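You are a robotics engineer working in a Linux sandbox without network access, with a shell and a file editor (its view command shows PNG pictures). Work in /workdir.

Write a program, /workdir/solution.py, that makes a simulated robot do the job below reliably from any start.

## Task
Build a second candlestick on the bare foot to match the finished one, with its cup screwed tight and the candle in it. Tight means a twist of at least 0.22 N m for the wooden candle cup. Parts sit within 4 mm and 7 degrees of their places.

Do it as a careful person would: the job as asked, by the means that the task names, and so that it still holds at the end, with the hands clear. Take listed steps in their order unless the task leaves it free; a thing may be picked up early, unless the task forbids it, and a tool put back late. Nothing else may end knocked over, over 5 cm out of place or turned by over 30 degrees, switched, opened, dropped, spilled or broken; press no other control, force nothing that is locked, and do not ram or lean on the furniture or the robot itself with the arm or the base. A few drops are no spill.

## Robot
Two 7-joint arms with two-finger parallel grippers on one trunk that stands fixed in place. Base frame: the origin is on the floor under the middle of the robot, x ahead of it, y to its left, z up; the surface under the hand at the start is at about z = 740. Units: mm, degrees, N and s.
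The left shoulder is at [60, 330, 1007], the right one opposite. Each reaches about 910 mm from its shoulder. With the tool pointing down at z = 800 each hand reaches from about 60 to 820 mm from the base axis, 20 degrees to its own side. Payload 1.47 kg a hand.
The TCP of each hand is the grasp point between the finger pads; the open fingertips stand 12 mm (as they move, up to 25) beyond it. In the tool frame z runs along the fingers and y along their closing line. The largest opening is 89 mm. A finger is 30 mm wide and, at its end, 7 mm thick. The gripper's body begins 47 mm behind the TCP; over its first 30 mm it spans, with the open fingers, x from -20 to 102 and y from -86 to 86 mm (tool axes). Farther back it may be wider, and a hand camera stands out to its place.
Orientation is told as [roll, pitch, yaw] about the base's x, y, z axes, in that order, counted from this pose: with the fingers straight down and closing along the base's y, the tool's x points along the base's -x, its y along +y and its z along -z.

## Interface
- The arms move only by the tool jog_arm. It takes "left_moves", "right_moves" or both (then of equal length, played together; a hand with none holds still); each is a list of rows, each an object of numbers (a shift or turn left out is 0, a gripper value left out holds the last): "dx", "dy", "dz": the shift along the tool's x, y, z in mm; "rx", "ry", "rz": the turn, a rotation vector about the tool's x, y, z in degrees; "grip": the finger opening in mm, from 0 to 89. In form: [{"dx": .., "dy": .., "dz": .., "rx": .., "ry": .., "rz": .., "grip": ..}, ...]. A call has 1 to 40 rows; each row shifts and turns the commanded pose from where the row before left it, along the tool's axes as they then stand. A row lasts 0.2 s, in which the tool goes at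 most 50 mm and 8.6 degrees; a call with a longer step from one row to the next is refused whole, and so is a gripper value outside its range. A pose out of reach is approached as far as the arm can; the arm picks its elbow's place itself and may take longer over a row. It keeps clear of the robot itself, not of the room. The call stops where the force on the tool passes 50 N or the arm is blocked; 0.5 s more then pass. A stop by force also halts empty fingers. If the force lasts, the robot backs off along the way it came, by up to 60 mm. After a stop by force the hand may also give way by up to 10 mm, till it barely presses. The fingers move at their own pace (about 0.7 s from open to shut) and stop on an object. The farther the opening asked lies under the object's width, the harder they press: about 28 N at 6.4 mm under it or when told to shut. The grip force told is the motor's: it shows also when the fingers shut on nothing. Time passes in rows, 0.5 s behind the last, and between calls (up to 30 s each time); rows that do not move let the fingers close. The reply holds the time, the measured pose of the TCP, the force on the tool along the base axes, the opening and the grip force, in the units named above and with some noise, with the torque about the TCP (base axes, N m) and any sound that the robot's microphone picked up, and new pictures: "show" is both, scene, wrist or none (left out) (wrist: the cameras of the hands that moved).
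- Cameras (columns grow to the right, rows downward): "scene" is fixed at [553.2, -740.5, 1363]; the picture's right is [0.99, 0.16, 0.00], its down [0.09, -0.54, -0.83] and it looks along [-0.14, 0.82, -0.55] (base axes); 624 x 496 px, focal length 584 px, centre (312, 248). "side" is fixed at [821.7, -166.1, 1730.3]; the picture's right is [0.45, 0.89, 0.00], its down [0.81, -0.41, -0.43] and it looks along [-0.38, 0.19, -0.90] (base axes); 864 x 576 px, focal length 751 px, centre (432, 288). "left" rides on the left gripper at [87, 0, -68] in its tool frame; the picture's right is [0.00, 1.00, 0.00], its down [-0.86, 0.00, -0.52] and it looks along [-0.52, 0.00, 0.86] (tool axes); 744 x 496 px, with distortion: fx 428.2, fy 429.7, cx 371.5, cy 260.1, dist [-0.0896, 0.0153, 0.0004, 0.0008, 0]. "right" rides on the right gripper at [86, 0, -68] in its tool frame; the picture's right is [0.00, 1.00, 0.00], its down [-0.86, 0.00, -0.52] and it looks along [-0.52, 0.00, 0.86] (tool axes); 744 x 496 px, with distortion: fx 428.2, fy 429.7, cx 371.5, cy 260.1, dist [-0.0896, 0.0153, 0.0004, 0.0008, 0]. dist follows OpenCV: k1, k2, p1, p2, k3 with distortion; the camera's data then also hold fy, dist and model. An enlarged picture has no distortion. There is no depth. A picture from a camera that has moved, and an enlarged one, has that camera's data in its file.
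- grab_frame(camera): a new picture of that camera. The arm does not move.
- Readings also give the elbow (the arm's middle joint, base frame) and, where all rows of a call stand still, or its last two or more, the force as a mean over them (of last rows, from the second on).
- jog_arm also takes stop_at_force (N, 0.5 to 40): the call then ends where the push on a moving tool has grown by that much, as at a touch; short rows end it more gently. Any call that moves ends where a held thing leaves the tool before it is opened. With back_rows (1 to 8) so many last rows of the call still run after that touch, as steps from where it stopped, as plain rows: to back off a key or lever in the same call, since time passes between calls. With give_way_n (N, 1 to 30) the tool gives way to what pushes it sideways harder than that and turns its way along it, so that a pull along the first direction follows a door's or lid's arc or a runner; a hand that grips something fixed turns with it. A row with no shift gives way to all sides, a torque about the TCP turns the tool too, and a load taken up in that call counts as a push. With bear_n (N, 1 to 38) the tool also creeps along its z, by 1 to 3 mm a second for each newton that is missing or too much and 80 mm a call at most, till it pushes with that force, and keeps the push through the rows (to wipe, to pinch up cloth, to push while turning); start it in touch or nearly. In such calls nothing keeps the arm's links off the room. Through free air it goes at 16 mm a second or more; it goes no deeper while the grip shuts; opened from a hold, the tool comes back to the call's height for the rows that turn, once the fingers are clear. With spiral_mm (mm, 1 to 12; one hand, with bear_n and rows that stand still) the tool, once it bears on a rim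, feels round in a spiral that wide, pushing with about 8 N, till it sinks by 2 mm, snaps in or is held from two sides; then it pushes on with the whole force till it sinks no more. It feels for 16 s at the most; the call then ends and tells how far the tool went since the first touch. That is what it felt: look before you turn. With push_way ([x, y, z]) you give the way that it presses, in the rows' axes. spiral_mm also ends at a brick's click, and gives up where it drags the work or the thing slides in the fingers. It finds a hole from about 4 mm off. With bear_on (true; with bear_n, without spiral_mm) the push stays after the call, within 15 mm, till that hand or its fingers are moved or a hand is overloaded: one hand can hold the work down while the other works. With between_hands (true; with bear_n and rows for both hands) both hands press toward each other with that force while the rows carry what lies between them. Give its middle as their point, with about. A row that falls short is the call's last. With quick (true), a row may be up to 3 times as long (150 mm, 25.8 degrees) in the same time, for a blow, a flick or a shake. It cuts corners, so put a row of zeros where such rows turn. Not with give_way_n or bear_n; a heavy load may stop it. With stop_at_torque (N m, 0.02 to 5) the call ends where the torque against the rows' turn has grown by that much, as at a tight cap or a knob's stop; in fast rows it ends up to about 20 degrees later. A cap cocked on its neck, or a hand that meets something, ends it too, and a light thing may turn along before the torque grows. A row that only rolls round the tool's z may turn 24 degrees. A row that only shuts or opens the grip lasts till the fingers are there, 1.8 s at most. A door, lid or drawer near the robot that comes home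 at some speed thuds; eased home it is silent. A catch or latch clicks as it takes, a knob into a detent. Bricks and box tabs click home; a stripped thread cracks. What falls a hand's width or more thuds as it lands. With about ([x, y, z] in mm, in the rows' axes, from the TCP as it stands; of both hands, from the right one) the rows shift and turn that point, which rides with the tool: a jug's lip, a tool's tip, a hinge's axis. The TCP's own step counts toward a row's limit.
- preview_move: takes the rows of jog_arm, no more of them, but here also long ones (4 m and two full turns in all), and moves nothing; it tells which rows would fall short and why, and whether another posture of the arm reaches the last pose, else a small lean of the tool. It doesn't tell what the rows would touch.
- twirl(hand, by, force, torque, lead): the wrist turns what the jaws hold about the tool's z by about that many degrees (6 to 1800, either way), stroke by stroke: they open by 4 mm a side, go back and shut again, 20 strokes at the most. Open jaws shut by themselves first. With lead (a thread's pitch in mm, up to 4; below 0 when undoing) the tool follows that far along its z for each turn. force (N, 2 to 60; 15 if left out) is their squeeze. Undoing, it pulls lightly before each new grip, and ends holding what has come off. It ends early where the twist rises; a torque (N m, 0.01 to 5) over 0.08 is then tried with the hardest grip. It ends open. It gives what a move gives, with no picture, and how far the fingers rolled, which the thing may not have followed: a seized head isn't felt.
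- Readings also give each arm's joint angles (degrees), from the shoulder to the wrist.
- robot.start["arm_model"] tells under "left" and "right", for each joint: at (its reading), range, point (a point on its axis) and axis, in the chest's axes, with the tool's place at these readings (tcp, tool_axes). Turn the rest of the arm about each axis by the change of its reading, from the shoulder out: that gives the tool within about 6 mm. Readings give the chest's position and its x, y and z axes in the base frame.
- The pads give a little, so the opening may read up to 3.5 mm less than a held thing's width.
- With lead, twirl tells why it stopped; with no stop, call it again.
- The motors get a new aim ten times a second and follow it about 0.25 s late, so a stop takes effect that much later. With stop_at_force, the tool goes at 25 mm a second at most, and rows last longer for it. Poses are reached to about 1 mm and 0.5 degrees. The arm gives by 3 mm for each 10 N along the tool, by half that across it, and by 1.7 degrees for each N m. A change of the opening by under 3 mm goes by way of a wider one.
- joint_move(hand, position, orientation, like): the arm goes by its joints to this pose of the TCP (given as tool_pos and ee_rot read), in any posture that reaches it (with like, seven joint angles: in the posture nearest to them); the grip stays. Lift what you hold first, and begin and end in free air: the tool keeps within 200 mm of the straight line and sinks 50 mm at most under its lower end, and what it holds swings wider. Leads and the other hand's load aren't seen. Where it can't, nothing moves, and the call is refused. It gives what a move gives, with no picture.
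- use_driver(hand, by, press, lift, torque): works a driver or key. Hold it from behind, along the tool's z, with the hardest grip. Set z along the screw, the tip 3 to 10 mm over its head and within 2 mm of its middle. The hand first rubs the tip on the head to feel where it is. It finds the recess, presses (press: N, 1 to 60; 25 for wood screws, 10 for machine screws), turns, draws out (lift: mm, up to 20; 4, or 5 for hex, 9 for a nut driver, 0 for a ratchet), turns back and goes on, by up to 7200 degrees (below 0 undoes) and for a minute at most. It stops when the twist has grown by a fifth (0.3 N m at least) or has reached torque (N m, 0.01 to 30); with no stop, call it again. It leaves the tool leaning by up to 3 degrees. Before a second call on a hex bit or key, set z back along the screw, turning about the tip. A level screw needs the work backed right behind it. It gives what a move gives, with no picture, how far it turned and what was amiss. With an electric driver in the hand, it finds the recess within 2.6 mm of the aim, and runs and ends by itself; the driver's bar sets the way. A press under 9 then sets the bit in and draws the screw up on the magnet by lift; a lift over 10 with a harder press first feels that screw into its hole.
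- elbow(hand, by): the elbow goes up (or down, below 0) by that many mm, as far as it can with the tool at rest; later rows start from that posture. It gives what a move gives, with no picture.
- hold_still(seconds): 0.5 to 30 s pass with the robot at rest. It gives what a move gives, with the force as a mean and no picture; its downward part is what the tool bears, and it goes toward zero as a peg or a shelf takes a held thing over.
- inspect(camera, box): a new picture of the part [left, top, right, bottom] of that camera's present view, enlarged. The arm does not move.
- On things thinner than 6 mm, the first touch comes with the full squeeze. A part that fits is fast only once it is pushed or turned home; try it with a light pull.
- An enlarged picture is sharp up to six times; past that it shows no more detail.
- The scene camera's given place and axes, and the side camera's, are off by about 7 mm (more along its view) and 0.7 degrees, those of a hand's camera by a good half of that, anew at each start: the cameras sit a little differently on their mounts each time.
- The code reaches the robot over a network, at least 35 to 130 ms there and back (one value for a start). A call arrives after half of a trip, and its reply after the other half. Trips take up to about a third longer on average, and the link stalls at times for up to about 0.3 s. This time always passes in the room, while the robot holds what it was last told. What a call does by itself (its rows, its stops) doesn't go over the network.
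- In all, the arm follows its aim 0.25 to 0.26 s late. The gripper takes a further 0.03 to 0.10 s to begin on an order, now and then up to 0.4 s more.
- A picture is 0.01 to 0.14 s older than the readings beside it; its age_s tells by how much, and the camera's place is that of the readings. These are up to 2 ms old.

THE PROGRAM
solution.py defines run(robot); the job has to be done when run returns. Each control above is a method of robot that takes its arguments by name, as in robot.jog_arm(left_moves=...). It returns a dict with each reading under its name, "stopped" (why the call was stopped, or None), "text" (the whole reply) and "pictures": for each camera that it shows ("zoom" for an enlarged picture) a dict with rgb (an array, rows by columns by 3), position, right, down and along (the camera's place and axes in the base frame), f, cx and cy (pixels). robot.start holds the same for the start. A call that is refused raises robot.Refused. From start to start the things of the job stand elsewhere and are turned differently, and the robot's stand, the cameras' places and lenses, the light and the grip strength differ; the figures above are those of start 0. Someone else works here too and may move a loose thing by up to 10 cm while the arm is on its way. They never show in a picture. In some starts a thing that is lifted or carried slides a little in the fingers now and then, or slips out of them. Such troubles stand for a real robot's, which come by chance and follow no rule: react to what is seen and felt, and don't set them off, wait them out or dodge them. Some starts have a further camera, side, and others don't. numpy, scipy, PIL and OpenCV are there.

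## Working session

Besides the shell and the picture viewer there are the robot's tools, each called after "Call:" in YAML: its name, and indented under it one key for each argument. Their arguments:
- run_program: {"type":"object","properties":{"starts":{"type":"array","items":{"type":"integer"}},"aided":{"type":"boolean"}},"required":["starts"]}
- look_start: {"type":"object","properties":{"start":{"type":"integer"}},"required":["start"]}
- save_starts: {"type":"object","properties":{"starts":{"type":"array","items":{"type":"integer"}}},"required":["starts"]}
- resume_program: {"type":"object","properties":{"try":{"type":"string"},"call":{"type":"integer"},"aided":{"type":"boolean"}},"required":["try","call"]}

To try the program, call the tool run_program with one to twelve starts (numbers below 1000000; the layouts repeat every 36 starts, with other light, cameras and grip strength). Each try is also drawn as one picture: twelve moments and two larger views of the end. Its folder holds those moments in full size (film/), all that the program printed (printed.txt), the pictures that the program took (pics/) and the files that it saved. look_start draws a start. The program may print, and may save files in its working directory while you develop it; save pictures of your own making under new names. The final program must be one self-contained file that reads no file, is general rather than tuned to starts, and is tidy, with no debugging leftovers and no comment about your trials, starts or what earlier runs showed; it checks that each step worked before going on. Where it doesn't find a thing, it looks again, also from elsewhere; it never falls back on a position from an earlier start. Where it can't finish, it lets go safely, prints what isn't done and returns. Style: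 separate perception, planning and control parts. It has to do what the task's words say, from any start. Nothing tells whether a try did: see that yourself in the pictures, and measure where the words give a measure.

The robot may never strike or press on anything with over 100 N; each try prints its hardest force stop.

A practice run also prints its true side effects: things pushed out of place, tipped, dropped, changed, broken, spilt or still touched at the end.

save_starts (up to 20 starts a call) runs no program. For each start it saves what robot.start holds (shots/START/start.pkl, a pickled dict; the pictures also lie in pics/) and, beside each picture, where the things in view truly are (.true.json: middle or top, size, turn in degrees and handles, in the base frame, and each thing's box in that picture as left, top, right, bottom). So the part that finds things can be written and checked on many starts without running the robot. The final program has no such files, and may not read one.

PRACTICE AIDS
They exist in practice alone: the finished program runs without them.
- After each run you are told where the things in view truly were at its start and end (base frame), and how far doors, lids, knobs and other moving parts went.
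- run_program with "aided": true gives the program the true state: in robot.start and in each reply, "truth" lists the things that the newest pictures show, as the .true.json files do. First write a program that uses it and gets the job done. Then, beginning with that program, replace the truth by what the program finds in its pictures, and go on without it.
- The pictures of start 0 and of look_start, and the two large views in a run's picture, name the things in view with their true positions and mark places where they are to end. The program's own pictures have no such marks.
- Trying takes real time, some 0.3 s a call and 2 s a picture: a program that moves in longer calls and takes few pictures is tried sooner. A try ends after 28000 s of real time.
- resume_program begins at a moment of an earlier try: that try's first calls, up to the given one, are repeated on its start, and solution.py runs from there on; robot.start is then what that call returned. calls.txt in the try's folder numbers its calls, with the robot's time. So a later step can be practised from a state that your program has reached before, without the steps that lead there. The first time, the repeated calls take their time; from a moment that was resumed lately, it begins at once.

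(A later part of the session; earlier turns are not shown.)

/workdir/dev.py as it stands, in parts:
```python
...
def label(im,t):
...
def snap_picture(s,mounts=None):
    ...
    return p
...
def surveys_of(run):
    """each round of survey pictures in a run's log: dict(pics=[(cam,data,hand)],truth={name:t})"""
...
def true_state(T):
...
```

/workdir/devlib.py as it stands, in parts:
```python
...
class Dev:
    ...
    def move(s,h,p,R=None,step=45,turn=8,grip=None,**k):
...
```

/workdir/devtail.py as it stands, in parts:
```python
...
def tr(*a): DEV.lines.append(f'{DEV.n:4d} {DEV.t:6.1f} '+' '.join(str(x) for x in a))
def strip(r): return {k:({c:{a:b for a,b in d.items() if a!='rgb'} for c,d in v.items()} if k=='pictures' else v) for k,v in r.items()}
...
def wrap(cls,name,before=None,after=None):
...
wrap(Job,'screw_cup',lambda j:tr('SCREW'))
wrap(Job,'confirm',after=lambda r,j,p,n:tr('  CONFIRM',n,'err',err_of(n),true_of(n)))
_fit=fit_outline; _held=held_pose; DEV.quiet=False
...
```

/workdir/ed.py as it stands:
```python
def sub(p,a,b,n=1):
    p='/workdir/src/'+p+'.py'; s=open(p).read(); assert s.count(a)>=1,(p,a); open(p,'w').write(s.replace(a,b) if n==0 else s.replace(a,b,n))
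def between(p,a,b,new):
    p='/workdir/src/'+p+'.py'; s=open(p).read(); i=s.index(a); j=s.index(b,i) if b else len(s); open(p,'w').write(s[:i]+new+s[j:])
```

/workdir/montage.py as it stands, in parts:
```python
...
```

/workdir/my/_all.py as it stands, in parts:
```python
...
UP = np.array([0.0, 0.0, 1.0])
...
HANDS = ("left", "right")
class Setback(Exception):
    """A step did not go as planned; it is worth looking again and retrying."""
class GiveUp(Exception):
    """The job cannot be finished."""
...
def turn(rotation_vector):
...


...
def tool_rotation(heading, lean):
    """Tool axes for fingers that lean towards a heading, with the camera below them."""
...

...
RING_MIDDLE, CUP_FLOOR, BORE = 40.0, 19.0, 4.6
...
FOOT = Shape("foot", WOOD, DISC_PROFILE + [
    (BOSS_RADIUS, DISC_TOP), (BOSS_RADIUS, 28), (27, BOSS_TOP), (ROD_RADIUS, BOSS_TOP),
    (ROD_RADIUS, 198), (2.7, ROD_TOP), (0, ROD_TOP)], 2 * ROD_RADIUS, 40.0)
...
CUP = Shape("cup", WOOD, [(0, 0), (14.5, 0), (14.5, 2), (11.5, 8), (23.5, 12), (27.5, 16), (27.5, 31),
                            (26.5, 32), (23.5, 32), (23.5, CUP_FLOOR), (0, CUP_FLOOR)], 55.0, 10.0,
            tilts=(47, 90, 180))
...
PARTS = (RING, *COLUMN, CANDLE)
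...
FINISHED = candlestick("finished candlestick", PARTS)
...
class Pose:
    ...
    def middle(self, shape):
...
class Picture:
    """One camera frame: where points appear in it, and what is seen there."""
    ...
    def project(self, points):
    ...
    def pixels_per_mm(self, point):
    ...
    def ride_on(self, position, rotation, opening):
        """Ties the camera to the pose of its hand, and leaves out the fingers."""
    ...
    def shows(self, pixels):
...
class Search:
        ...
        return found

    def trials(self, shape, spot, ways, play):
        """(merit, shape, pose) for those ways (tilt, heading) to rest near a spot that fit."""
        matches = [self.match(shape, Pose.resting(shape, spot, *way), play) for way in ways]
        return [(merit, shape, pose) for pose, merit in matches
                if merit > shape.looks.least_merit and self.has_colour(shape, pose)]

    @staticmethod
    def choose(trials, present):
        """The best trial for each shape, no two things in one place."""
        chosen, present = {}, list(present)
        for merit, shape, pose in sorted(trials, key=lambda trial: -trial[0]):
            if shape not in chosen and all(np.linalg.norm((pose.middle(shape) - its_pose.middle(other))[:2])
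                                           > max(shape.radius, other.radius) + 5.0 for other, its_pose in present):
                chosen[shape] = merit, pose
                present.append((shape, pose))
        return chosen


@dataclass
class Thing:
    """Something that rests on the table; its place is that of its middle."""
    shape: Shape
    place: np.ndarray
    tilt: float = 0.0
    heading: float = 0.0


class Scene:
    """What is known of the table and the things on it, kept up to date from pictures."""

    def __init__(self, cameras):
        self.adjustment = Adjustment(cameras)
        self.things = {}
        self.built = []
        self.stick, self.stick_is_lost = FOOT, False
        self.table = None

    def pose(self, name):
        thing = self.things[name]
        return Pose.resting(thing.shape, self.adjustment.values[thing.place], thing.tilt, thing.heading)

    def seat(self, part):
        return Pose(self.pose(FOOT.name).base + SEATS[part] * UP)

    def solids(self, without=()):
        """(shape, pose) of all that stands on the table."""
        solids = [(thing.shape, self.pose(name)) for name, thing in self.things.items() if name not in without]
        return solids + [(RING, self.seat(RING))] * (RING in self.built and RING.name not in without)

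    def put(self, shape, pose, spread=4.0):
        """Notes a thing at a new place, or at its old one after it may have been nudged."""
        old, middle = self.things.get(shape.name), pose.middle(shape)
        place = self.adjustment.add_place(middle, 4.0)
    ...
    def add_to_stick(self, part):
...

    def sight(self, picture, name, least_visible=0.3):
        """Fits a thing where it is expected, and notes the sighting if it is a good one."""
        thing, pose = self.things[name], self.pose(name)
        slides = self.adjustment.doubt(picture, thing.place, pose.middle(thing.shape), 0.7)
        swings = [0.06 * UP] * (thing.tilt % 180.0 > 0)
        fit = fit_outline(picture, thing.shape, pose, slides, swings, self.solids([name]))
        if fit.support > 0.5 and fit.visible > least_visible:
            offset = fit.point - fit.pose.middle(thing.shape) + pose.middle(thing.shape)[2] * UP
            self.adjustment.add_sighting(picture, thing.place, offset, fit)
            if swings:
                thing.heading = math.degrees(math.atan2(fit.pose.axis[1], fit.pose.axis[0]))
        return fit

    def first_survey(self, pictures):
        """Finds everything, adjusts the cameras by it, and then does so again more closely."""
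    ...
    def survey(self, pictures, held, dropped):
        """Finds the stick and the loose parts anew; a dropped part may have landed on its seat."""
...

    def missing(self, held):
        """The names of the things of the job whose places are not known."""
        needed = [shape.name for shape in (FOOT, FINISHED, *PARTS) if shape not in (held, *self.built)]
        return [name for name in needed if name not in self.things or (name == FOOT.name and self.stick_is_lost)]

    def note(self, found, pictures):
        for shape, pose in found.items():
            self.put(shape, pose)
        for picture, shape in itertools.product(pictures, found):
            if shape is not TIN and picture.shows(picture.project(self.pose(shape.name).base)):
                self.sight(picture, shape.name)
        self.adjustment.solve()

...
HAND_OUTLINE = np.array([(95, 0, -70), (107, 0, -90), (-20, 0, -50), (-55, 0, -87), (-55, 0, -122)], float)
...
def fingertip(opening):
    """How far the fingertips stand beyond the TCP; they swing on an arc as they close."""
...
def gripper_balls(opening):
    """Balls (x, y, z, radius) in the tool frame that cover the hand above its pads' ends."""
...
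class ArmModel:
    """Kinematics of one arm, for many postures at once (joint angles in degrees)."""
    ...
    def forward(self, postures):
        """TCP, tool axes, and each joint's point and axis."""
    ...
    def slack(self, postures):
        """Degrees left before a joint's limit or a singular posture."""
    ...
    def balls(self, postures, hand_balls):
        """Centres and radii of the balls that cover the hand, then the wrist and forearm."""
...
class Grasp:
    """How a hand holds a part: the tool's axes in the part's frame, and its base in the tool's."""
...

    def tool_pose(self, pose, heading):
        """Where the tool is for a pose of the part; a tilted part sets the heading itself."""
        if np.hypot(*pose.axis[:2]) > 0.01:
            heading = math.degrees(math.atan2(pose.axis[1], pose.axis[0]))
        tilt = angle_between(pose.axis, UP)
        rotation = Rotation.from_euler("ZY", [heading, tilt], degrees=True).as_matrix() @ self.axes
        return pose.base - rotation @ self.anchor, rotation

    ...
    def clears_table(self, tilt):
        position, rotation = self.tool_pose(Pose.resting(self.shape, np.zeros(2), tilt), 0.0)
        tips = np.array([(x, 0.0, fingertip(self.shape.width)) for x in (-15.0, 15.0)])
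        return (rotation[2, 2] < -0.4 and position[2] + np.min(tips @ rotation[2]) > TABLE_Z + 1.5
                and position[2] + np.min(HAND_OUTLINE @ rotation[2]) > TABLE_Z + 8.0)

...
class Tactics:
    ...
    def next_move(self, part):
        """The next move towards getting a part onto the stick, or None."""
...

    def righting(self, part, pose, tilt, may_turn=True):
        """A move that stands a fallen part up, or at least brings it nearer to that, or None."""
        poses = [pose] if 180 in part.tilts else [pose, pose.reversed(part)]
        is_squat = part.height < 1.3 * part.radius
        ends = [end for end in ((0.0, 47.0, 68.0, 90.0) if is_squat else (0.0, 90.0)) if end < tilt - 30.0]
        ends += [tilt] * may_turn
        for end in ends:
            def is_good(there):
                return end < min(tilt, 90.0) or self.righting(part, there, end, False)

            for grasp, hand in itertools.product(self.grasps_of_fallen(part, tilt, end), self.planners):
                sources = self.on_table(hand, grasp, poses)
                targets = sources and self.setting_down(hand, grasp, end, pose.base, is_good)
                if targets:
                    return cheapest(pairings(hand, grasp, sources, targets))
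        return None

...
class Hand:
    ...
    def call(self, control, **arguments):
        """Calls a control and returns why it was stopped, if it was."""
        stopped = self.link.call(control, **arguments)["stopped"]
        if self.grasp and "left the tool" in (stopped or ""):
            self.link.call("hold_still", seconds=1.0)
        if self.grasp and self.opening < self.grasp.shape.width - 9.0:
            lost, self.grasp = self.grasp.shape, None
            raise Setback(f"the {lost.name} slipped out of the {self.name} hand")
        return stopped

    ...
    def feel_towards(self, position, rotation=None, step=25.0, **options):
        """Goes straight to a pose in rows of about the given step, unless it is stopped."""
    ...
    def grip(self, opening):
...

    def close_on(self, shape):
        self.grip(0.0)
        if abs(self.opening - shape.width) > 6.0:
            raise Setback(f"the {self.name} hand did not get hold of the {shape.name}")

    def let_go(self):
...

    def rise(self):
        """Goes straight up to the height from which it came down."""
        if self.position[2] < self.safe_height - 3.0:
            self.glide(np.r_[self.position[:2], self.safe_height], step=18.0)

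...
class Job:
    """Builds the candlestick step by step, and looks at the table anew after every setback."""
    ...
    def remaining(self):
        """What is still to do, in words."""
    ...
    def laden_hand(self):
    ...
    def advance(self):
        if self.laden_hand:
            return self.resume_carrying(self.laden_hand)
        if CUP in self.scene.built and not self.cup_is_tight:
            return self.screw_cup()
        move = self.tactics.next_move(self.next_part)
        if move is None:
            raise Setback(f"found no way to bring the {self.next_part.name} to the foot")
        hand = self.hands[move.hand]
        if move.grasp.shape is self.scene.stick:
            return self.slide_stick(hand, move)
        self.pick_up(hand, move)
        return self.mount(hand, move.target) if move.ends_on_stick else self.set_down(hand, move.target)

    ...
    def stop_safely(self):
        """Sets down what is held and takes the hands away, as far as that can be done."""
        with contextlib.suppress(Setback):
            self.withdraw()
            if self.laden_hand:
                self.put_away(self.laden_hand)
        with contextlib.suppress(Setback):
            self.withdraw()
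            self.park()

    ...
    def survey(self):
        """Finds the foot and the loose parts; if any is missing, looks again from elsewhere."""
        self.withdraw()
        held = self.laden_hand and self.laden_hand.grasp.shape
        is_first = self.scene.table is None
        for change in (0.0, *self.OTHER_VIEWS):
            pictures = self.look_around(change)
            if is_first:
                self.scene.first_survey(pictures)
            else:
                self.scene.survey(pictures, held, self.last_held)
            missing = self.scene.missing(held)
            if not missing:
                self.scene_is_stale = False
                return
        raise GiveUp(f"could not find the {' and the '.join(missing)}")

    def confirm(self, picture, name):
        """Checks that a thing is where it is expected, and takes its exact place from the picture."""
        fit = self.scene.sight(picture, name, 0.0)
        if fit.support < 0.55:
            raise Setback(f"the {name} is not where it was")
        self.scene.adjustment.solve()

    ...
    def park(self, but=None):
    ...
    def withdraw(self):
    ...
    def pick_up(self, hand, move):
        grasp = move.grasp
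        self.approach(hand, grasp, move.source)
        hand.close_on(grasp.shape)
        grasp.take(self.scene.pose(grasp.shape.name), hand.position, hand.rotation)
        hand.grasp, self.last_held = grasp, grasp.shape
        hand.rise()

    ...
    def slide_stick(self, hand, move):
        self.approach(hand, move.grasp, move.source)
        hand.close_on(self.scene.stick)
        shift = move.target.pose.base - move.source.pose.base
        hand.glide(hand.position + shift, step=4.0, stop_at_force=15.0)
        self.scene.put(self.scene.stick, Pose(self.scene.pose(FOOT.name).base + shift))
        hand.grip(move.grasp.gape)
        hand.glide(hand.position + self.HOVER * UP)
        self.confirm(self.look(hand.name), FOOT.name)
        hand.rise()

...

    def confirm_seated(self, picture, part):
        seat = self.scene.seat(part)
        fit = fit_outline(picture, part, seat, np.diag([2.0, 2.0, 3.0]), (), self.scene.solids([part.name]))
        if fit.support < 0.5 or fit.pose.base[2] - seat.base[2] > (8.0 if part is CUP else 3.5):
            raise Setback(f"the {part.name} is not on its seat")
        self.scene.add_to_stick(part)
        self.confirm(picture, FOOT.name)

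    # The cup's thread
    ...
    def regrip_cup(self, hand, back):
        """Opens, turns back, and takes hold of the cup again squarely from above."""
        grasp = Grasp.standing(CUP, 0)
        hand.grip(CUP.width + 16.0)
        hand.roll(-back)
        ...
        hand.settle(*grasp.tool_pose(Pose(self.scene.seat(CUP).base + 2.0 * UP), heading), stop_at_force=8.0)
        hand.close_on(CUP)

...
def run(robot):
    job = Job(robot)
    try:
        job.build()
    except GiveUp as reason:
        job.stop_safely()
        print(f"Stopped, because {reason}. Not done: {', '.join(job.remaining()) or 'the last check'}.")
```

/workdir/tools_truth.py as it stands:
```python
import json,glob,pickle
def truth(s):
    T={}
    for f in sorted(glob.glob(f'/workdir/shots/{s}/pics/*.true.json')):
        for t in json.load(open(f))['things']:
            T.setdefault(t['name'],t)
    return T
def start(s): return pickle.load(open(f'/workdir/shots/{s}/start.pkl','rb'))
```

```bash
cd /workdir && cat replay.py; python - <<'EOF'
import pickle,glob,re,collections
C=collections.Counter()
for f in sorted(glob.glob('runs/024*/log.pkl')):
    st,log=pickle.load(open(f,'rb'))
    for c,a,r in log:
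        for l in r['text'].split('\n'):
            if 'heard' in l: C[f[9:16],c,l.strip()[:60]]+=1
for k,v in C.items(): print(k,v)
EOF
```

```text
"""python replay.py RUN... : replays a run offline with its own solution.py; saves snapshots of fits and surveys"""
import sys,glob,pickle,importlib.util,os,copy,cv2,numpy as np,io,contextlib
class Done(BaseException): pass
class Robot:
    class Refused(Exception): pass
    def __init__(s,run):
        s.start,s.log=pickle.load(open(f'/workdir/runs/{run}/log.pkl','rb')); s.i=0
        s.files=[f for f in sorted(glob.glob(f'/workdir/runs/{run}/pics/*.png'),key=lambda f:int(os.path.basename(f).split('_')[0])) if '/000_' not in f]; s.k=0
    def __getattr__(s,name):
        def call(**a):
            if s.i>=len(s.log): raise Done
            c,k,r=s.log[s.i]; s.i+=1; assert c==name,(s.i,c,name)
            r=copy.deepcopy(r)
            for cam,d in r.get('pictures',{}).items():
                d['file']=s.files[s.k]; s.k+=1; assert cam in d['file']; d['rgb']=cv2.imread(d['file'])[...,::-1].copy()
            return r
        return call
def work(run):
    spec=importlib.util.spec_from_file_location('sol',f'/workdir/runs/{run}/solution.py'); M=importlib.util.module_from_spec(spec); sys.modules['sol']=M; spec.loader.exec_module(M)
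    R=Robot(run); out=[]; surveys=[]
    look=M.Job.look
    def look2(j,cam):
        p=look(j,cam); d=j.link.readings['pictures'][cam]; H=j.hands.get(cam)
        p.info=dict(cam=cam,data={k:v for k,v in d.items() if k!='rgb'},hand=H and (H.position,H.rotation,H.opening),n=R.i); return p
    M.Job.look=look2
    fit=M.fit_outline
    def fit2(p,shape,pose,slides,swings=(),others=(),**k):
        f=fit(p,shape,pose,slides,swings,others,**k); J=M.DEV.job
        if not J.scene_is_stale:
            out.append(dict(p.info,caller=sys._getframe(1).f_code.co_name,shape=shape.name,built=[q.name for q in J.scene.built],pose=(pose.base,pose.axis),slides=slides,swings=swings,
              others=[(s.name,q.base,q.axis) for s,q in others],mounts=copy.deepcopy(p.mounts),truth=copy.deepcopy(M.DEV.T.get(shape.name)),fit=(f.pose.base,f.pose.axis,f.support)))
        return f
    M.fit_outline=fit2
    sv=M.Scene.survey
    def sv2(S,pics,wanted,held,*a):
        surveys.append(dict(pics=[p.info for p in pics],wanted=wanted and wanted.name,held=held and held.name,built=[q.name for q in S.built],mounts=copy.deepcopy(S.adjustment.mounts),truth=copy.deepcopy(M.DEV.T),
           things={n:(S.pose(n).base,S.pose(n).axis) for n in S.things},table=S.table))
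        return sv(S,pics,wanted,held,*a)
    M.Scene.survey=sv2
    try:
        with contextlib.redirect_stdout(io.StringIO()): M._run(R)
    except (Done,AssertionError) as e: print(run,'diverged',e)
    pickle.dump((out,surveys),open(f'/workdir/my/snap_{run}.pkl','wb')); print(run,len(out),len(surveys))
if __name__=='__main__':
    from multiprocessing import Pool
    Pool(2,maxtasksperchild=1).map(work,sys.argv[1:],1)
```

```bash
cd /workdir && for s in 67 69 71; do grep -h "SETBACK\|SURVEYED\|SET DOWN\|APPROACH" runs/024_start$s/trace.txt | cut -c1-210; echo; done; grep -h "FIT" runs/024*/trace.txt | awk '{for(i=1;i<=NF;i++) if($i=="sup"){n=$4; s=$(i+1); if(s<0.7) print n,s}}' | sort | awk '{a[$1]=a[$1]" "$2} END{for(k in a) print k,a[k]}'
```

```text
  61   70.7 SURVEYED [] foot[0.2 1.4] finish[ 997.6 -148.4] tin[1060.5 -390. ] ring[0.3 2.4] bell[-0.   1.5] collar[0.4 1.6] cup[-0.2  1.2] long t[-0.3  1.1] short [-0.3  1.2] bead[-1.4  1.9] candle[-1.   1.8]
  61   70.7 APPROACH ring left lean 40 heading 310.0 [798.3 159.4 740. ] [  5.2  51.9   0.   67.2  45.3  39.5 104.8]
  91  147.0 APPROACH bell right lean 40 heading 340.0 [536.   73.5 740. ] [ 50.7  29.    0.  101.9 -54.1  48.5 -72.1]
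 110  178.0 SETBACK the bell slipped out of the right hand
 166  242.1 SURVEYED ['ring'] foot[-0.   1.2] finish[-0.5  1.5] tin[1060.5 -390. ] bell[0.3 1.4] cup[-0.3  1.1] collar[0.6 1.5] long t[-0.3  0.9] short [-0.3  0.9] bead[-1.9  2.2] candle[-1.3  1.7]
 166  242.1 APPROACH bell right lean 40 heading 340.0 [537.3  68.4 740. ] [ 50.2  28.5   0.  102.8 -54.4  48.  -72.1]
 199  327.1 APPROACH long twist right lean 40 heading 0.0 [688.7 145.9 740. ] [  42.2   51.4    0.    65.9  -43.    39.3 -109.4]
 231  376.2 APPROACH bead right lean 40 heading 340.0 [619.1  75.2 740. ] [ 44.9  38.9   0.   86.7 -51.4  48.1 -81.5]
 264  417.9 APPROACH foot right lean 55 heading 320.0 [678.5 -87.3 740. ] [ 37.1  27.7   0.   88.9 -61.7  65.1 -73.8]
 279  446.9 APPROACH short twist right lean 55 heading 50.0 [881.8 -43.1 740. ] [  1.   72.5  35.   44.8  13.3  25.8 120.2]
 312  494.6 APPROACH collar right lean 40 heading 350.0 [609.6 174.5 740. ] [ 50.7  49.2   0.   70.4 -47.7  49.3 -90.6]
 347  562.1 APPROACH cup right lean 0 heading 140.0 [ 666.7 -281.9  740. ] [ 4.5 31.8  0.  89.2  0.  59.  44.5]
 446  705.1 APPROACH candle right lean 40 heading 60.0 [ 756.7 -290.3  740. ] [-6.2 37.9  0.  83.1 48.4 51.9 85.2]

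  61   73.8 SURVEYED [] foot[ 0.  -0.3] finish[ 898.1 -100.6] tin[ 966.5 -340.8] ring[-0.5 -0.4] cup[ 0.  -0.3] long t[ 0.1 -0.4] short [-0.1  0.1] bell[-0.2 -0.6] collar[ 0.3 -0.5] bead[0.3 0.3] candle[-1.2  0
  61   73.8 APPROACH foot left lean 40 heading 20.0 [676.  -27.3 740. ] [  39.2   32.1    0.    77.1  -41.9   55.8 -101.1]
  79  131.8 APPROACH ring right lean 40 heading 90.0 [578.5 276.6 740. ] [ 46.6  49.1   0.   72.   46.8  37.3 103.8]
 112  186.9 APPROACH bell right lean 40 heading 310.0 [ 634.9 -202.6  740. ] [ 23.8  24.1   0.  109.1 -54.7  49.1 -67.9]
 145  238.2 APPROACH long twist right lean 40 heading 340.0 [619.1 103.6 740. ] [ 47.3  41.5   0.   79.5 -48.2  52.6 -84.4]
 159  260.1 SETBACK the long twist slipped out of the right hand
 215  328.3 SURVEYED ['ring', 'bell'] foot[ 0.  -0.2] finish[ 0.1 -0.5] tin[-1.5 -0.8] cup[ 0.2 -0.1] short [0.1 0.3] collar[ 0.5 -0.4] bead[0.6 0.6] candle[-1.3  0.2] long t[-0.4 -0.4]/tilt90
 215  328.3 APPROACH long twist left lean 30 heading 0.0 [557.8  89.1 760.3] [  14.2   54.8    0.    50.3   17.3   99.5 -144.9]
 230  381.2 SETBACK the long twist slipped out of the left hand
 286  447.3 SURVEYED ['ring', 'bell'] foot[-0.  -0.3] finish[ 0.1 -0.5] tin[-1.5 -0.8] cup[ 0.  -0.1] long t[-0.6 -0.5] short [0.2 0.2] collar[ 0.4 -0.4] bead[0.5 0.7] candle[-1.1  0. ]
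 286  447.3 APPROACH long twist right lean 40 heading 80.0 [569.4  98.5 740. ] [ 34.7  27.9   0.  102.7  57.7  32.7  89.1]
 318  519.9 APPROACH bead right lean 40 heading 100.0 [540.5  34.8 740. ] [ 26.   26.3   0.  105.5  53.7  50.   69.3]
 345  561.9 APPROACH short twist left lean 40 heading 0.0 [ 507.2 -181.8  740. ] [ 56.4  34.1   0.   94.6 -55.   40.8 -83.8]
 378  614.2 APPROACH collar left lean 40 heading 290.0 [725.4 213.6 740. ] [ 0.  37.8  0.  88.1 50.9 51.1 77.7]
 414  681.8 APPROACH cup right lean 0 heading 270.0 [453.   58.9 740. ] [ 44.7  21.4   0.  105.2   0.   53.4 -45.3]
 507  829.9 APPROACH candle right lean 40 heading 60.0 [ 710.9 -280.9  740. ] [-5.3 29.   0.  96.9 51.6 48.1 80.9]

  62   71.8 SURVEYED [] foot[-0.7 -0.5] finish[ 947.4 -100.5] tin[1017.5 -341.2] ring[-0.4 -0.7] cup[-0.3 -0.1] long t[-0.8 -1.1] collar[-0.4 -0.3] short [-0.2 -0.4] bell[-0.6 -0.2] bead[ 0. -1.] candle[-0.9 -0
  62   71.8 APPROACH foot right lean 40 heading 330.0 [668.3 -19.5 740. ] [ 37.7  29.2   0.   80.6 -43.   60.7 -93.6]
  80  129.2 APPROACH ring right lean 40 heading 340.0 [507.6  -3.7 740. ] [ 49.   22.    0.  111.9 -56.8  45.8 -69.8]
  94  150.1 SETBACK the ring slipped out of the right hand
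 150  215.5 SURVEYED [] foot[-0.2 -0.2] finish[-0.6 -0.3] tin[1017.5 -341.2] ring[-0.5 -0.9] cup[-0.3 -0.3] long t[-0.9 -1.1] short [-0.3 -0.4] collar[-0.5 -0.4] bell[-0.4 -0.4] bead[0.2 0.6] candle[-0.9 -0.8]
 150  215.5 APPROACH ring right lean 40 heading 340.0 [509.5  56.1 740. ] [ 49.9  17.5   0.  118.2 -58.   45.4 -67.1]
 181  290.2 APPROACH bell right lean 40 heading 320.0 [ 719.6 -315.3  740. ] [  6.7  29.4   0.  103.3 -60.5  32.5 -84.7]
 210  338.1 APPROACH long twist left lean 40 heading 290.0 [800. 127. 740.] [ 6.6 54.6  0.  58.  44.  55.9 94.7]
 242  389.7 APPROACH bead left lean 40 heading 300.0 [596.1 330.7 740. ] [-11.9  14.9   0.  122.   58.3  45.9  64.7]
 271  435.4 APPROACH short twist left lean 40 heading 280.0 [711.6 114.6 740. ] [ 8.1 40.3  0.  83.4 49.3 53.8 78.6]
 298  473.0 APPROACH collar right lean 40 heading 350.0 [521.4 152.6 740. ] [ 55.5  35.    0.   93.1 -53.1  47.  -78.5]
 335  527.4 APPROACH cup right lean 0 heading 230.0 [ 639.7 -158.2  740. ] [ 16.5  31.    0.   90.4  -0.   58.6 -33.5]
 418  655.8 APPROACH candle right lean 40 heading 60.0 [ 794.1 -152.7  740. ] [ 6.4 45.8  0.  71.6 45.7 46.2 98.6]

bell  0.35 0.65
ring  0.04
bead  0.07 0.39
cup  0.47
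```

```bash
cd /workdir && python - <<'EOF'
s=open('replay.py').read()
i=s.index("    sv=M.Scene.survey"); j=s.index("    try:\n")
open('replay.py','w').write(s[:i]+s[j:])
EOF
cat > t_search.py <<'EOF'
"""t_search.py [noside] RUN-prefixes: all surveys of the runs with the present code"""
from dev import *
from multiprocessing import Pool
NOSIDE='noside' in sys.argv
def work(run):
    out=[]; S=Scene(['left','right','scene']+['side']*(not NOSIDE))
    for k,s in enumerate(surveys_of(run)):
        T=s['truth']; P=[snap_picture(q,S.adjustment.mounts) for q in s['pics'] if not(NOSIDE and q['cam']=='side')]; t0=time.process_time()
        built,held=true_state(T)
        if k==0: S.first_survey(P)
        else:
            for p in built:
                if p not in S.built: S.add_to_stick(p)
            S.survey(P,held,None)
        bad=[]; worst=0
        for n,th in S.things.items():
            if n not in T: continue
            e=np.linalg.norm(S.pose(n).middle(th.shape)[:2]-T[n]['centre'][:2]); worst=max(worst,e)
            tt=T[n]['tilt']; dt=abs(th.tilt-tt) if 180 in th.shape.tilts else min(abs(th.tilt-tt),abs(180-th.tilt-tt))
            if e>4 or dt>10: bad.append(f'{n}:{e:.0f}mm tilt {th.tilt}/{tt}')
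        out.append(f"{k}:{worst:.1f}{bad or ''}{S.missing(held) or ''}{'' if 'tin' in S.things else 'T'}")
    return run+' '+' '.join(out)
if __name__=='__main__':
    R=sorted(os.path.basename(d) for a in sys.argv[1:] for d in glob.glob(f'runs/{a}*'))
    for r in Pool(2,maxtasksperchild=1).imap(work,R): print(r,flush=True)
EOF
export OMP_NUM_THREADS=1; nohup sh -c "python t_search.py noside 024 023 022 > my/noside.txt 2>&1; python replay.py 024_start70 024_start67 024_start62 024_start68 > my/replay.txt 2>&1" >/dev/null 2>&1 &
for s in $(seq 0 35); do ls /workdir/shots/$s/pics | grep -c "side.png"; done | tr '\n' ' '; for d in /workdir/runs/02[234]*; do ls $d/pics | grep -c "side.png"; done | tr '\n' ' '
```

```text
1 1 1 1 1 1 1 1 1 1 1 1 1 1 1 1 1 1 1 1 1 1 1 1 1 1 1 1 1 1 1 1 1 1 1 1 2 3 4 2 2 2 16 5 3 3 4 4 16 14 15 14 14 11 14 12 2 2 3 3 2 2 2 3 3 4 4 3 
```

```bash
cd /workdir && cp -r src /tmp/src_024 && cat > /tmp/e3.py <<'EOF'
from ed import *
between('e_plan','''    shape: Shape
    axes: np.ndarray
    anchor: np.ndarray''','''    def tool_pose(self, pose, heading):''','''    shape: Shape
    axes: np.ndarray
    anchor: np.ndarray
    width: float
    spare: float
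    tilt: float = 0.0
    was_tried: bool = False

    @classmethod
    def standing(cls, shape, lean, side=0.0, spare=24.0):
        """The part's axis runs through the pads' lowest corner, or their middle if upright."""
        axes = tool_rotation(0.0, lean)
        corner = np.array([15.0 * np.sign(lean), side * RING_MIDDLE, fingertip(shape.width)])
        pad_height = max(shape.pad_height, (axes @ corner)[2] - np.min(HAND_OUTLINE @ axes[2]) + 10.0)
        if pad_height > max(shape.pad_height, shape.band[1] - 12.0):
            return None
        anchor = corner + axes.T @ np.array([np.sign(lean), 0.0, -pad_height])
        return cls(shape, axes, anchor, shape.width, spare)

    @classmethod
    def fallen(cls, shape, axes, along_pad, height, spare):
        """The given point of the pads' ends meets the part's axis at a height."""
        width = shape.height if abs(axes[2, 1]) > 0.5 else shape.width
        anchor = np.array([along_pad, 0.0, fingertip(width) - 5.0]) - axes[2] * height
        return cls(shape, axes, anchor, width, spare)

    @property
    def gape(self):
        return min(89.0, self.width + self.spare)

''')
sub('e_plan','tips = np.array([(x, 0.0, fingertip(self.shape.width)) for x in (-15.0, 15.0)])','tips = np.array([(x, 0.0, fingertip(self.width)) for x in (-15.0, 15.0)])')
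between('e_plan','''    @staticmethod
    def grasps_of_fallen''','''    def righting(''','''    @staticmethod
    def grasps_of_fallen(part, tilt, end_tilt):
        """For each way to turn the hand, the most central hold that clears the table at both tilts.

        A part that is only to be carried may also be taken by its two ends.
        """
        leans = (0, -20, 20, -30, 30, -40, 35, -45, 40, -50, 45, -55, 50, -60, -65)
        spread = min(np.ptp(part.band) / 2.0 - 2.0, 14.0)
        ways = [(tool_rotation(90.0 - 90.0 * side, lean + side * tilt), np.mean(part.band), spread)
                for lean in leans for side in (1, -1)]
        if tilt == end_tilt == 90.0:
            ways += [(turn(math.radians(lean) * UP) @ [[0, 0, 1], [side, 0, 0], [0, side, 0]], part.height / 2.0, 0.0)
                     for lean in (0, -30, 30, -50, 50, -62, 62) for side in (1, -1)]
        for spare, (axes, middle, spread) in itertools.product((24.0, 11.0), ways):
            holds = sorted(itertools.product((0.0, -6.0, 6.0, -11.0, 11.0), np.linspace(-spread, spread, 5)),
                           key=lambda hold: abs(hold[0]) + 0.5 * abs(hold[1]))
            grasps = (Grasp.fallen(part, axes, along, middle + up, spare) for along, up in holds)
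            yield from itertools.islice((grasp for grasp in grasps
                                         if grasp.clears_table(tilt) and grasp.clears_table(end_tilt)), 1)

''')
sub('f_hand','self.opening < self.grasp.shape.width - 9.0','self.opening < self.grasp.width - 9.0')
sub('f_hand','''    def close_on(self, shape):
        self.grip(0.0)
        if abs(self.opening - shape.width) > 6.0:
            raise Setback(f"the {self.name} hand did not get hold of the {shape.name}")''','''    def close(self, grasp):
        self.grip(0.0)
        if abs(self.opening - grasp.width) > 6.0:
            raise Setback(f"the {self.name} hand did not get hold of the {grasp.shape.name}")''')
sub('g_job','hand.close_on(grasp.shape)','hand.close(grasp)')
sub('g_job','hand.close_on(self.scene.stick)','hand.close(move.grasp)')
sub('g_job','hand.close_on(CUP)','hand.close(grasp)')
EOF
python /tmp/e3.py; OMP_NUM_THREADS=1 timeout 570 python t_right.py; cat my/noside.txt
```

```text
cup 180 2 2 2 2 2 2 2 2 2 2 2 2 2 2 2 2 2 2 2 2 2 2 2 2 2 2 2 2 2 2 2 2 2 2 2 2
cup 47 1 1 1 1 1 1 1 1 1 1 1 1 2 1 1 1 1 1 1 1 1 1 1 1 [24:0 dist 759 rel 239 room 101] 1 1 1 1 1 1 [31:0 dist 657 rel 169 room 32] 1 1 1 1
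candle 90 1 1 2 1 1 1 1 1 1 1 1 1 1 1 2 1 1 2 1 1 1 1 2 2 2 1 1 1 1 2 1 2 1 1 1 1
long twist 90 1 1 1 1 1 1 1 1 1 2 1 1 1 1 1 1 1 1 2 1 1 1 1 1 1 1 2 1 1 1 1 1 1 1 1 1
short twist 90 1 1 1 2 1 1 1 1 1 1 1 1 [12:0 dist 822 rel 329 room 74] 1 2 1 1 2 1 1 1 1 1 1 1 1 1 1 1 1 1 [31:0 dist 905 rel 245 room 86] 1 1 1 1
bead 90 1 1 1 1 1 1 1 1 2 1 1 1 1 1 1 1 1 1 1 1 1 1 1 1 1 2 1 1 1 1 1 1 1 2 1 1
022_start38 0:1.2
022_start40 0:1.2 1:2.5
022_start42 0:1.9 1:1.5 2:2.4['collar']
022_start43 0:1.6
022_start44 0:2.2
```

```bash
cd /workdir && cat > /tmp/e4.py <<'EOF'
from ed import *
sub('d_scene','''    def sight(self, picture, name, least_visible=0.3):
        """Fits a thing where it is expected, and notes the sighting if it is a good one."""''','''    def sight(self, picture, name, least_visible=0.3, in_front=()):
        """Fits a thing where it is expected, and notes the sighting if it is a good one."""''')
sub('d_scene','slides, swings, self.solids([name]))','slides, swings, [*self.solids([name]), *in_front])')
sub('g_job','''    def confirm(self, picture, name):
        """Checks that a thing is where it is expected, and takes its exact place from the picture."""
        fit = self.scene.sight(picture, name, 0.0)''','''    def confirm(self, picture, name, in_front=()):
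        """Checks that a thing is where it is expected, and takes its exact place from the picture."""
        fit = self.scene.sight(picture, name, 0.0, in_front)''')
sub('g_job','''    def confirm_seated(self, picture, part):
        seat = self.scene.seat(part)''','''    def confirm_seated(self, picture, part):
        self.confirm(picture, FOOT.name, [(part, self.scene.seat(part))])
        seat = self.scene.seat(part)''')
sub('g_job','''        self.scene.add_to_stick(part)
        self.confirm(picture, FOOT.name)
''','''        self.scene.add_to_stick(part)
''')
sub('g_job','''            missing = self.scene.missing(held)
            if not missing:
                self.scene_is_stale = False
                return
        raise GiveUp(f"could not find the {' and the '.join(missing)}")
''','''            missing = self.scene.missing(held)
            if not missing:
                break
        if {FOOT, FINISHED, self.next_part} & set(missing):
            raise GiveUp(f"could not find the {' and the '.join(shape.name for shape in missing)}")
        self.scene_is_stale = False
''')
between('d_scene','    def missing(self, held):','    def note(','''    def missing(self, held):
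        """The things of the job whose places are not known."""
        return [shape for shape in (FOOT, FINISHED, *PARTS) if shape not in (held, *self.built)
                and (shape.name not in self.things or (shape is FOOT and self.stick_is_lost))]

''')
sub('g_job','''        move = self.tactics.next_move(self.next_part)
''','''        if self.next_part in self.scene.missing(None):
            return self.survey()
        move = self.tactics.next_move(self.next_part)
''')
sub('g_job','''        with contextlib.suppress(Setback):
            self.withdraw()
            self.park()
''','''        with contextlib.suppress(Setback):
            if self.laden_hand:
                self.laden_hand.put_down_here()
            self.withdraw()
            self.park()
''')
sub('f_hand','''    def rise(self):''','''    def put_down_here(self):
        """Lowers what it holds, and lets go once that rests on something."""
        if self.feel_towards(self.position - (self.load_level + 5.0) * UP, step=3.0, stop_at_force=3.0):
            self.let_go()

    def rise(self):''')
sub('g_job','''    except GiveUp as reason:
        job.stop_safely()
        print(f"Stopped, because {reason}. Not done: {', '.join(job.remaining()) or 'the last check'}.")''','''    except Exception as reason:
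        print(f"Stopping: {reason}. Not done: {', '.join(job.remaining()) or 'take the hands away'}.")
        job.stop_safely()''')
sub('g_job','''            if is_first:
                self.scene.first_survey''','''            if is_first:
                self.scene.first_survey''')
EOF
python /tmp/e4.py; sed -i "s/{S.missing(held) or ''}/{[m.name for m in S.missing(held)] or ''}/" t_search.py; sed -i 's/after=lambda r,j,p,n:tr/after=lambda r,j,p,n,*a:tr/' devtail.py; sleep 420; cat my/noside.txt
```

```text
022_start38 0:1.2
022_start40 0:1.2 1:2.5
022_start42 0:1.9 1:1.5 2:2.4['collar']
022_start43 0:1.6
022_start44 0:2.2
022_start45 0:1.1
022_start46 0:1.1 1:1.1 2:1.2 3:1.1 4:1.1 5:1.1 6:1.1 7:1.2 8:1.3 9:1.1 10:1.2 11:1.1 12:1.2 13:1.2 14:1.2
022_start47 0:1.3 1:1.4 2:1.4 3:1.9
022_start48 0:1.9 1:1.8
022_start49 0:2.2 1:1.1
022_start50 0:1.4 1:1.4 2:1.3
022_start51 0:1.4 1:1.4 2:1.3
023_start52 0:0.9 1:1.0 2:0.8 3:0.7 4:2.7 5:2.7 6:2.7 7:2.7
023_start53 0:1.1 1:1.6 2:2.0 3:1.6 4:1.7 5:1.9
```

```bash
cd /workdir && cat >> devtail.py <<'EOF'
wrap(Job,'stop_safely',lambda j:(tr('STOP',traceback.format_exc()),print(traceback.format_exc()[-700:])))
EOF
cat > t_one.py <<'EOF'
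from dev import *
run,k,name=sys.argv[1],int(sys.argv[2]),sys.argv[3]
s=surveys_of(run)[k]; t=s['truth'][name]; print({n:(t['centre'],t['tilt']) for n,t in s['truth'].items()}); c=np.array(t['centre']); row=[]
M={cam:np.zeros(6) for cam in ('left','right','scene','side')}
for q in s['pics']:
    p=snap_picture(q,M); u=p.project(c[None])[0]
    if not p.shows(u[None])[0]: continue
    h=110*p.pixels_per_mm(c); kk=120/h
    im=cv2.warpAffine(p.colours[...,::-1].astype('u1'),np.array([[kk,0,120-u[0]*kk],[0,kk,120-u[1]*kk]]),(240,240),flags=cv2.INTER_CUBIC)
    row.append(label(im,f"{q['cam']} {p.pixels_per_mm(c):.1f}"))
row=(row+[np.zeros((240,240,3),'u1')]*12)[:12]
cv2.imwrite('my/one.png',np.vstack([np.hstack(row[:6]),np.hstack(row[6:])]))
EOF
python t_one.py 022_start42 2 collar
```

```text
{'foot': ([547.0, -3.0, 840.0], 0), 'ring': ([539.0, 218.0, 748.0], 0), 'bell': ([430.0, 14.0, 750.0], 0), 'long twist': ([690.0, 47.0, 771.0], 0), 'bead': ([731.0, 341.0, 753.0], 0), 'short twist': ([644.0, -138.0, 759.0], 0), 'collar': ([808.0, 76.0, 746.0], 0), 'candle': ([528.0, -236.0, 777.0], 0), 'cup': ([467.0, -149.0, 756.0], 0), 'finished candlestick': ([848.0, -50.0, 881.0], 0), 'tin': ([918.0, -290.0, 799.0], 0)}
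```

View /workdir/my/one.png

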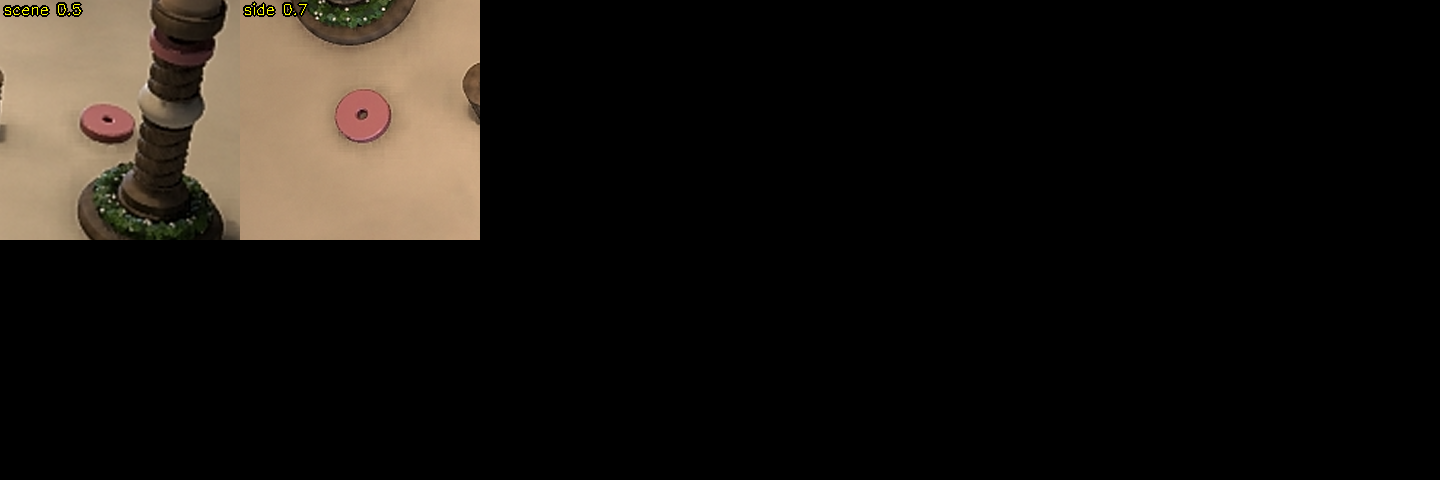

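```bash
cd /workdir && cat > t_cover.py <<'EOF'
from dev import *
st=start(0); M={c:np.zeros(6) for c in HANDS}
g=np.mgrid[100:1150:10,-700:701:10].transpose(1,2,0); pts=np.dstack([g,np.full(g.shape[:2],750.)])
C=np.array([[0,1,0],[-.857,0,-.515],[-.515,0,.857]])
def cover(views):
    n=np.zeros(g.shape[:2]); low=1e9
    for h in HANDS:
        A=ArmModel(st['arm_model'][h],np.array(st['chest position']))
        for v in views:
            p,R,_,_=A.forward(v); p,R=p[0],R[0]; ax=R@C.T
            d=dict(st['pictures'][h],right=ax[:,0],down=ax[:,1],along=ax[:,2]); P=Picture(h,d,M); P.ride_on(p,R,89.)
            n+=P.shows(P.project(pts))&(((pts-P.eye)@P.axes[:,2])>50)
            c,r=A.balls(v,gripper_balls(89.)); low=min(low,(c[0,:,2]-r).min())
            assert A.slack(v)>-5,(v,A.slack(v))
    return n,low
ims=[]
for ch in (0,*Job.OTHER_VIEWS):
    n,low=cover(Job.VIEWS+ch); im=cv2.applyColorMap(np.clip(n*42,0,255).astype('u1'),cv2.COLORMAP_VIRIDIS); im=cv2.resize(im,None,fx=4,fy=4,interpolation=0)
    for s in range(36):
        for t in truth(s).values(): cv2.circle(im,(int((t['centre'][1]+700)*.4),int((t['centre'][0]-100)*.4)),2,(0,0,255),-1)
    ims.append(label(np.ascontiguousarray(im[::-1,::-1]),f'low {low:.0f}'))
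cv2.imwrite('my/cover.png',np.hstack(ims))
EOF
OMP_NUM_THREADS=1 python t_cover.py; tail -n +15 my/noside.txt
```

```text
(no output)
```

View /workdir/my/cover.png

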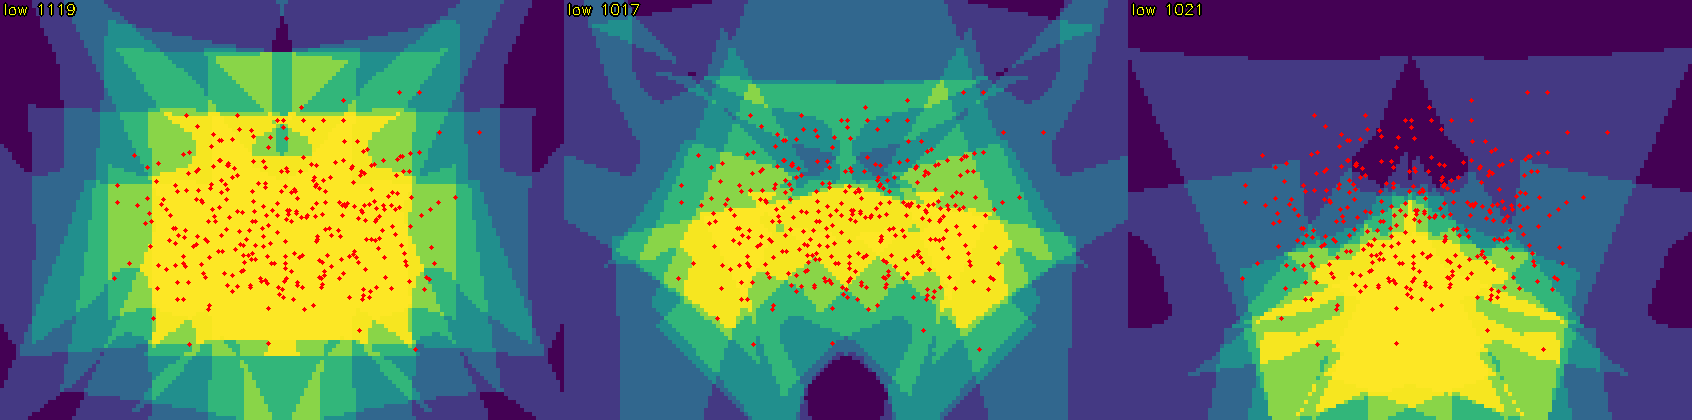

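```bash
cd /workdir && cat > t_cover2.py <<'EOF'
from dev import *
st=start(0); M={c:np.zeros(6) for c in HANDS}
pts=np.array([t['centre'][:2]+[750] for s in range(36) for t in truth(s).values()],float); rng=np.random.default_rng(0)
pts=np.vstack([pts,pts*[1,-1,1]]); pts[:,:2]+=rng.normal(0,40,(len(pts),2))
C=np.array([[0,1,0],[-.857,0,-.515],[-.515,0,.857]]); AM={h:ArmModel(st['arm_model'][h],np.array(st['chest position'])) for h in HANDS}
tiny=np.zeros((496,744,3),'f4')
def ev(views):
    A=AM['left']; c,r=A.balls(views,gripper_balls(89.)); low=(c[...,2]-r).min(); far=(c[...,0]+r).max()
    if low<1095 or A.slack(views).min()<3 or far>730: return None
    n=0; eyes=[]
    for v in views:
        p,R,_,_=A.forward(v); p,R=p[0],R[0]; ax=R@C.T
        P=Picture('left',dict(st['pictures']['left'],rgb=tiny,right=ax[:,0],down=ax[:,1],along=ax[:,2]),M); P.ride_on(p,R,89.); eyes.append(P.eye)
        for q in (pts,pts*[1,-1,1]): n=n+P.shows(P.project(q))*1.0
    return np.mean(np.sqrt(np.minimum(n,6)/6)),np.mean(n<3),low,far,np.array(eyes)
base=ev(Job.VIEWS); print(base)
res=[]
for i in range(2500):
    ch=np.round(rng.normal(0,[14,7,0,8,8,8,30])); r=ev(Job.VIEWS+ch)
    if r and r[0]>0.955: res.append((ch,r,np.linalg.norm(r[4]-base[4],axis=1).mean()))
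res.sort(key=lambda x:-(x[2]+2000*x[1][0]))
for ch,r,d in res[:14]: print(ch,'%.3f %.3f low %.0f far %.0f'%r[:4],'d %.0f'%d,(r[4]-base[4]).mean(0))
EOF
OMP_NUM_THREADS=1 timeout 500 python t_cover2.py; tail -n +15 my/noside.txt
```

```text
(np.float64(0.9750480886838503), np.float64(0.0058309037900874635), np.float64(1119.4147444099835), np.float64(663.8626639470549), array([[ 258.6 ,  264.8 , 1262.27],
       [ 537.15,  148.35, 1262.57],
       [ 539.46,  149.  , 1258.97],
       [ 518.8 ,  190.88, 1241.77],
       [ 640.53,  130.24, 1227.91]]))
[ 28. -13.   0. -12.  -9.  10.  -3.] 0.999 0.000 low 1166 far 449 d 264 [-178.97  -93.47  162.95]
[ 32.  -2.   0. -11.  -6. -11.   7.] 0.984 0.000 low 1194 far 523 d 278 [-131.99 -207.7   125.92]
[ 28.  -3.   0. -13.  -2.   2.  -1.] 0.996 0.000 low 1192 far 494 d 247 [-136.73 -166.91  117.39]
[ 12. -14.   0. -17. -10.   8.  30.] 0.997 0.001 low 1163 far 511 d 244 [-131.61    7.46  202.19]
[ 32.   3.   0. -13. -11.   9.   0.] 0.992 0.001 low 1179 far 506 d 239 [-132.66 -185.73   62.66]
[ 23.   1.   0. -22.  -3.  -2.  17.] 0.990 0.000 low 1195 far 558 d 237 [ -92.36 -145.29  160.49]
[ 19. -15.   0. -11. -13.  15.  38.] 0.997 0.000 low 1160 far 486 d 221 [-153.46  -15.15  152.87]
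[ 19. -13.   0. -10.  -6.   8.  22.] 0.998 0.000 low 1166 far 505 d 213 [-138.97  -54.76  149.29]
[ 18.  -5.   0. -19.   1.  -3.  22.] 0.987 0.000 low 1187 far 547 d 233 [-99.38 -99.12 183.66]
[ 18.  -6.   0. -17.  -3.   1.  15.] 0.995 0.000 low 1185 far 540 d 217 [-102.26  -87.5   168.96]
[ 14.  -6.   0. -15.   9.  -1.   1.] 0.996 0.000 low 1185 far 546 d 210 [-96.13 -95.39 159.75]
[ 12.  -6.   0. -21.   1.  -1.  13.] 0.987 0.003 low 1185 far 556 d 229 [-89.11 -56.48 201.67]
[ 29. -10.   0.   1.  -4.  -8.  28.] 0.985 0.000 low 1175 far 502 d 226 [-138.52 -156.77   81.13]
[ 22.  -6.   0. -13.  -2.  -8.  31.] 0.983 0.001 low 1185 far 548 d 228 [-101.46 -124.15  157.86]
```

```bash
cd /workdir && sed -i 's/    if r and r\[0\]>0.955: res/    if r and r[0]>0.93 and abs((r[4]-base[4]).mean(0)[2])<30: res/; s/\[14,7,0,8,8,8,30\]/[13,3,0,4,7,6,30]/; s/^for ch,r,d in res\[:14\]/for ch,r,d in [x for x in res if x[0][0]>8][:6]+[x for x in res if x[0][0]<-8][:6]/' t_cover2.py && OMP_NUM_THREADS=1 timeout 500 python t_cover2.py | tail -12; tail -n +15 my/noside.txt; ps aux | grep t_search | head -3; free -m
```

```text
[30.  1.  0. -6. -9.  7.  0.] 0.984 0.007 low 1152 far 516 d 220 [-127.18 -175.77   29.64]
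[28. -1.  0. -1. -8. -1. 12.] 0.976 0.015 low 1144 far 525 d 205 [-109.69 -171.69   19.51]
[31. -2.  0.  0. -4. -5. 27.] 0.957 0.016 low 1135 far 510 d 234 [-128.49 -193.25   22.04]
[25.  2.  0. -6. -2.  0. 12.] 0.973 0.012 low 1139 far 543 d 198 [ -93.13 -172.19   28.96]
[ 21.  -4.   0.   4.  -4. -10.  10.] 0.983 0.006 low 1132 far 567 d 162 [ -73.95 -141.59   19.14]
[ 25.   4.   0.  -1. -10.  -7.  21.] 0.969 0.017 low 1105 far 577 d 189 [ -64.43 -174.53  -11.47]
[-27.  -0.   0.  -0.  12.   0.   7.] 0.988 0.001 low 1102 far 689 d 196 [ 23.16 191.94  -0.61]
[-22.   1.   0.  -2.  16.  -5.  14.] 0.994 0.003 low 1104 far 704 d 162 [ 41.4  147.23  14.92]
[-20.  -6.   0.   3.  11.  -2.  34.] 0.992 0.000 low 1126 far 643 d 158 [ -3.12 144.43  20.24]
[-22.  -1.   0.  -2.   7.   3.  12.] 0.986 0.010 low 1125 far 677 d 166 [ 12.9  162.9   16.31]
[-27.  -0.   0.  -0.   6.   2.  17.] 0.964 0.006 low 1105 far 672 d 209 [ 14.81 206.83  -5.4 ]
[-16.   1.   0.  -5.   2.  -2.  37.] 0.978 0.000 low 1129 far 676 d 150 [ 30.92 132.74  26.19]
023_start54 0:1.2 1:1.6 2:1.8 3:1.8 4:1.8 5:1.8 6:1.8 7:1.8
agent     6061  0.0  0.1   5260  4148 ?        S    02:17   0:00 sh -c python t_search.py noside 024 023 022 > my/noside.txt 2>&1; python replay.py 024_start70 024_start67 024_start62 024_start68 > my/replay.txt 2>&1
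               total        used        free      shared  buff/cache   available
Mem:            3987         873        2543          13         803        3113
Swap:              0           0           0
```

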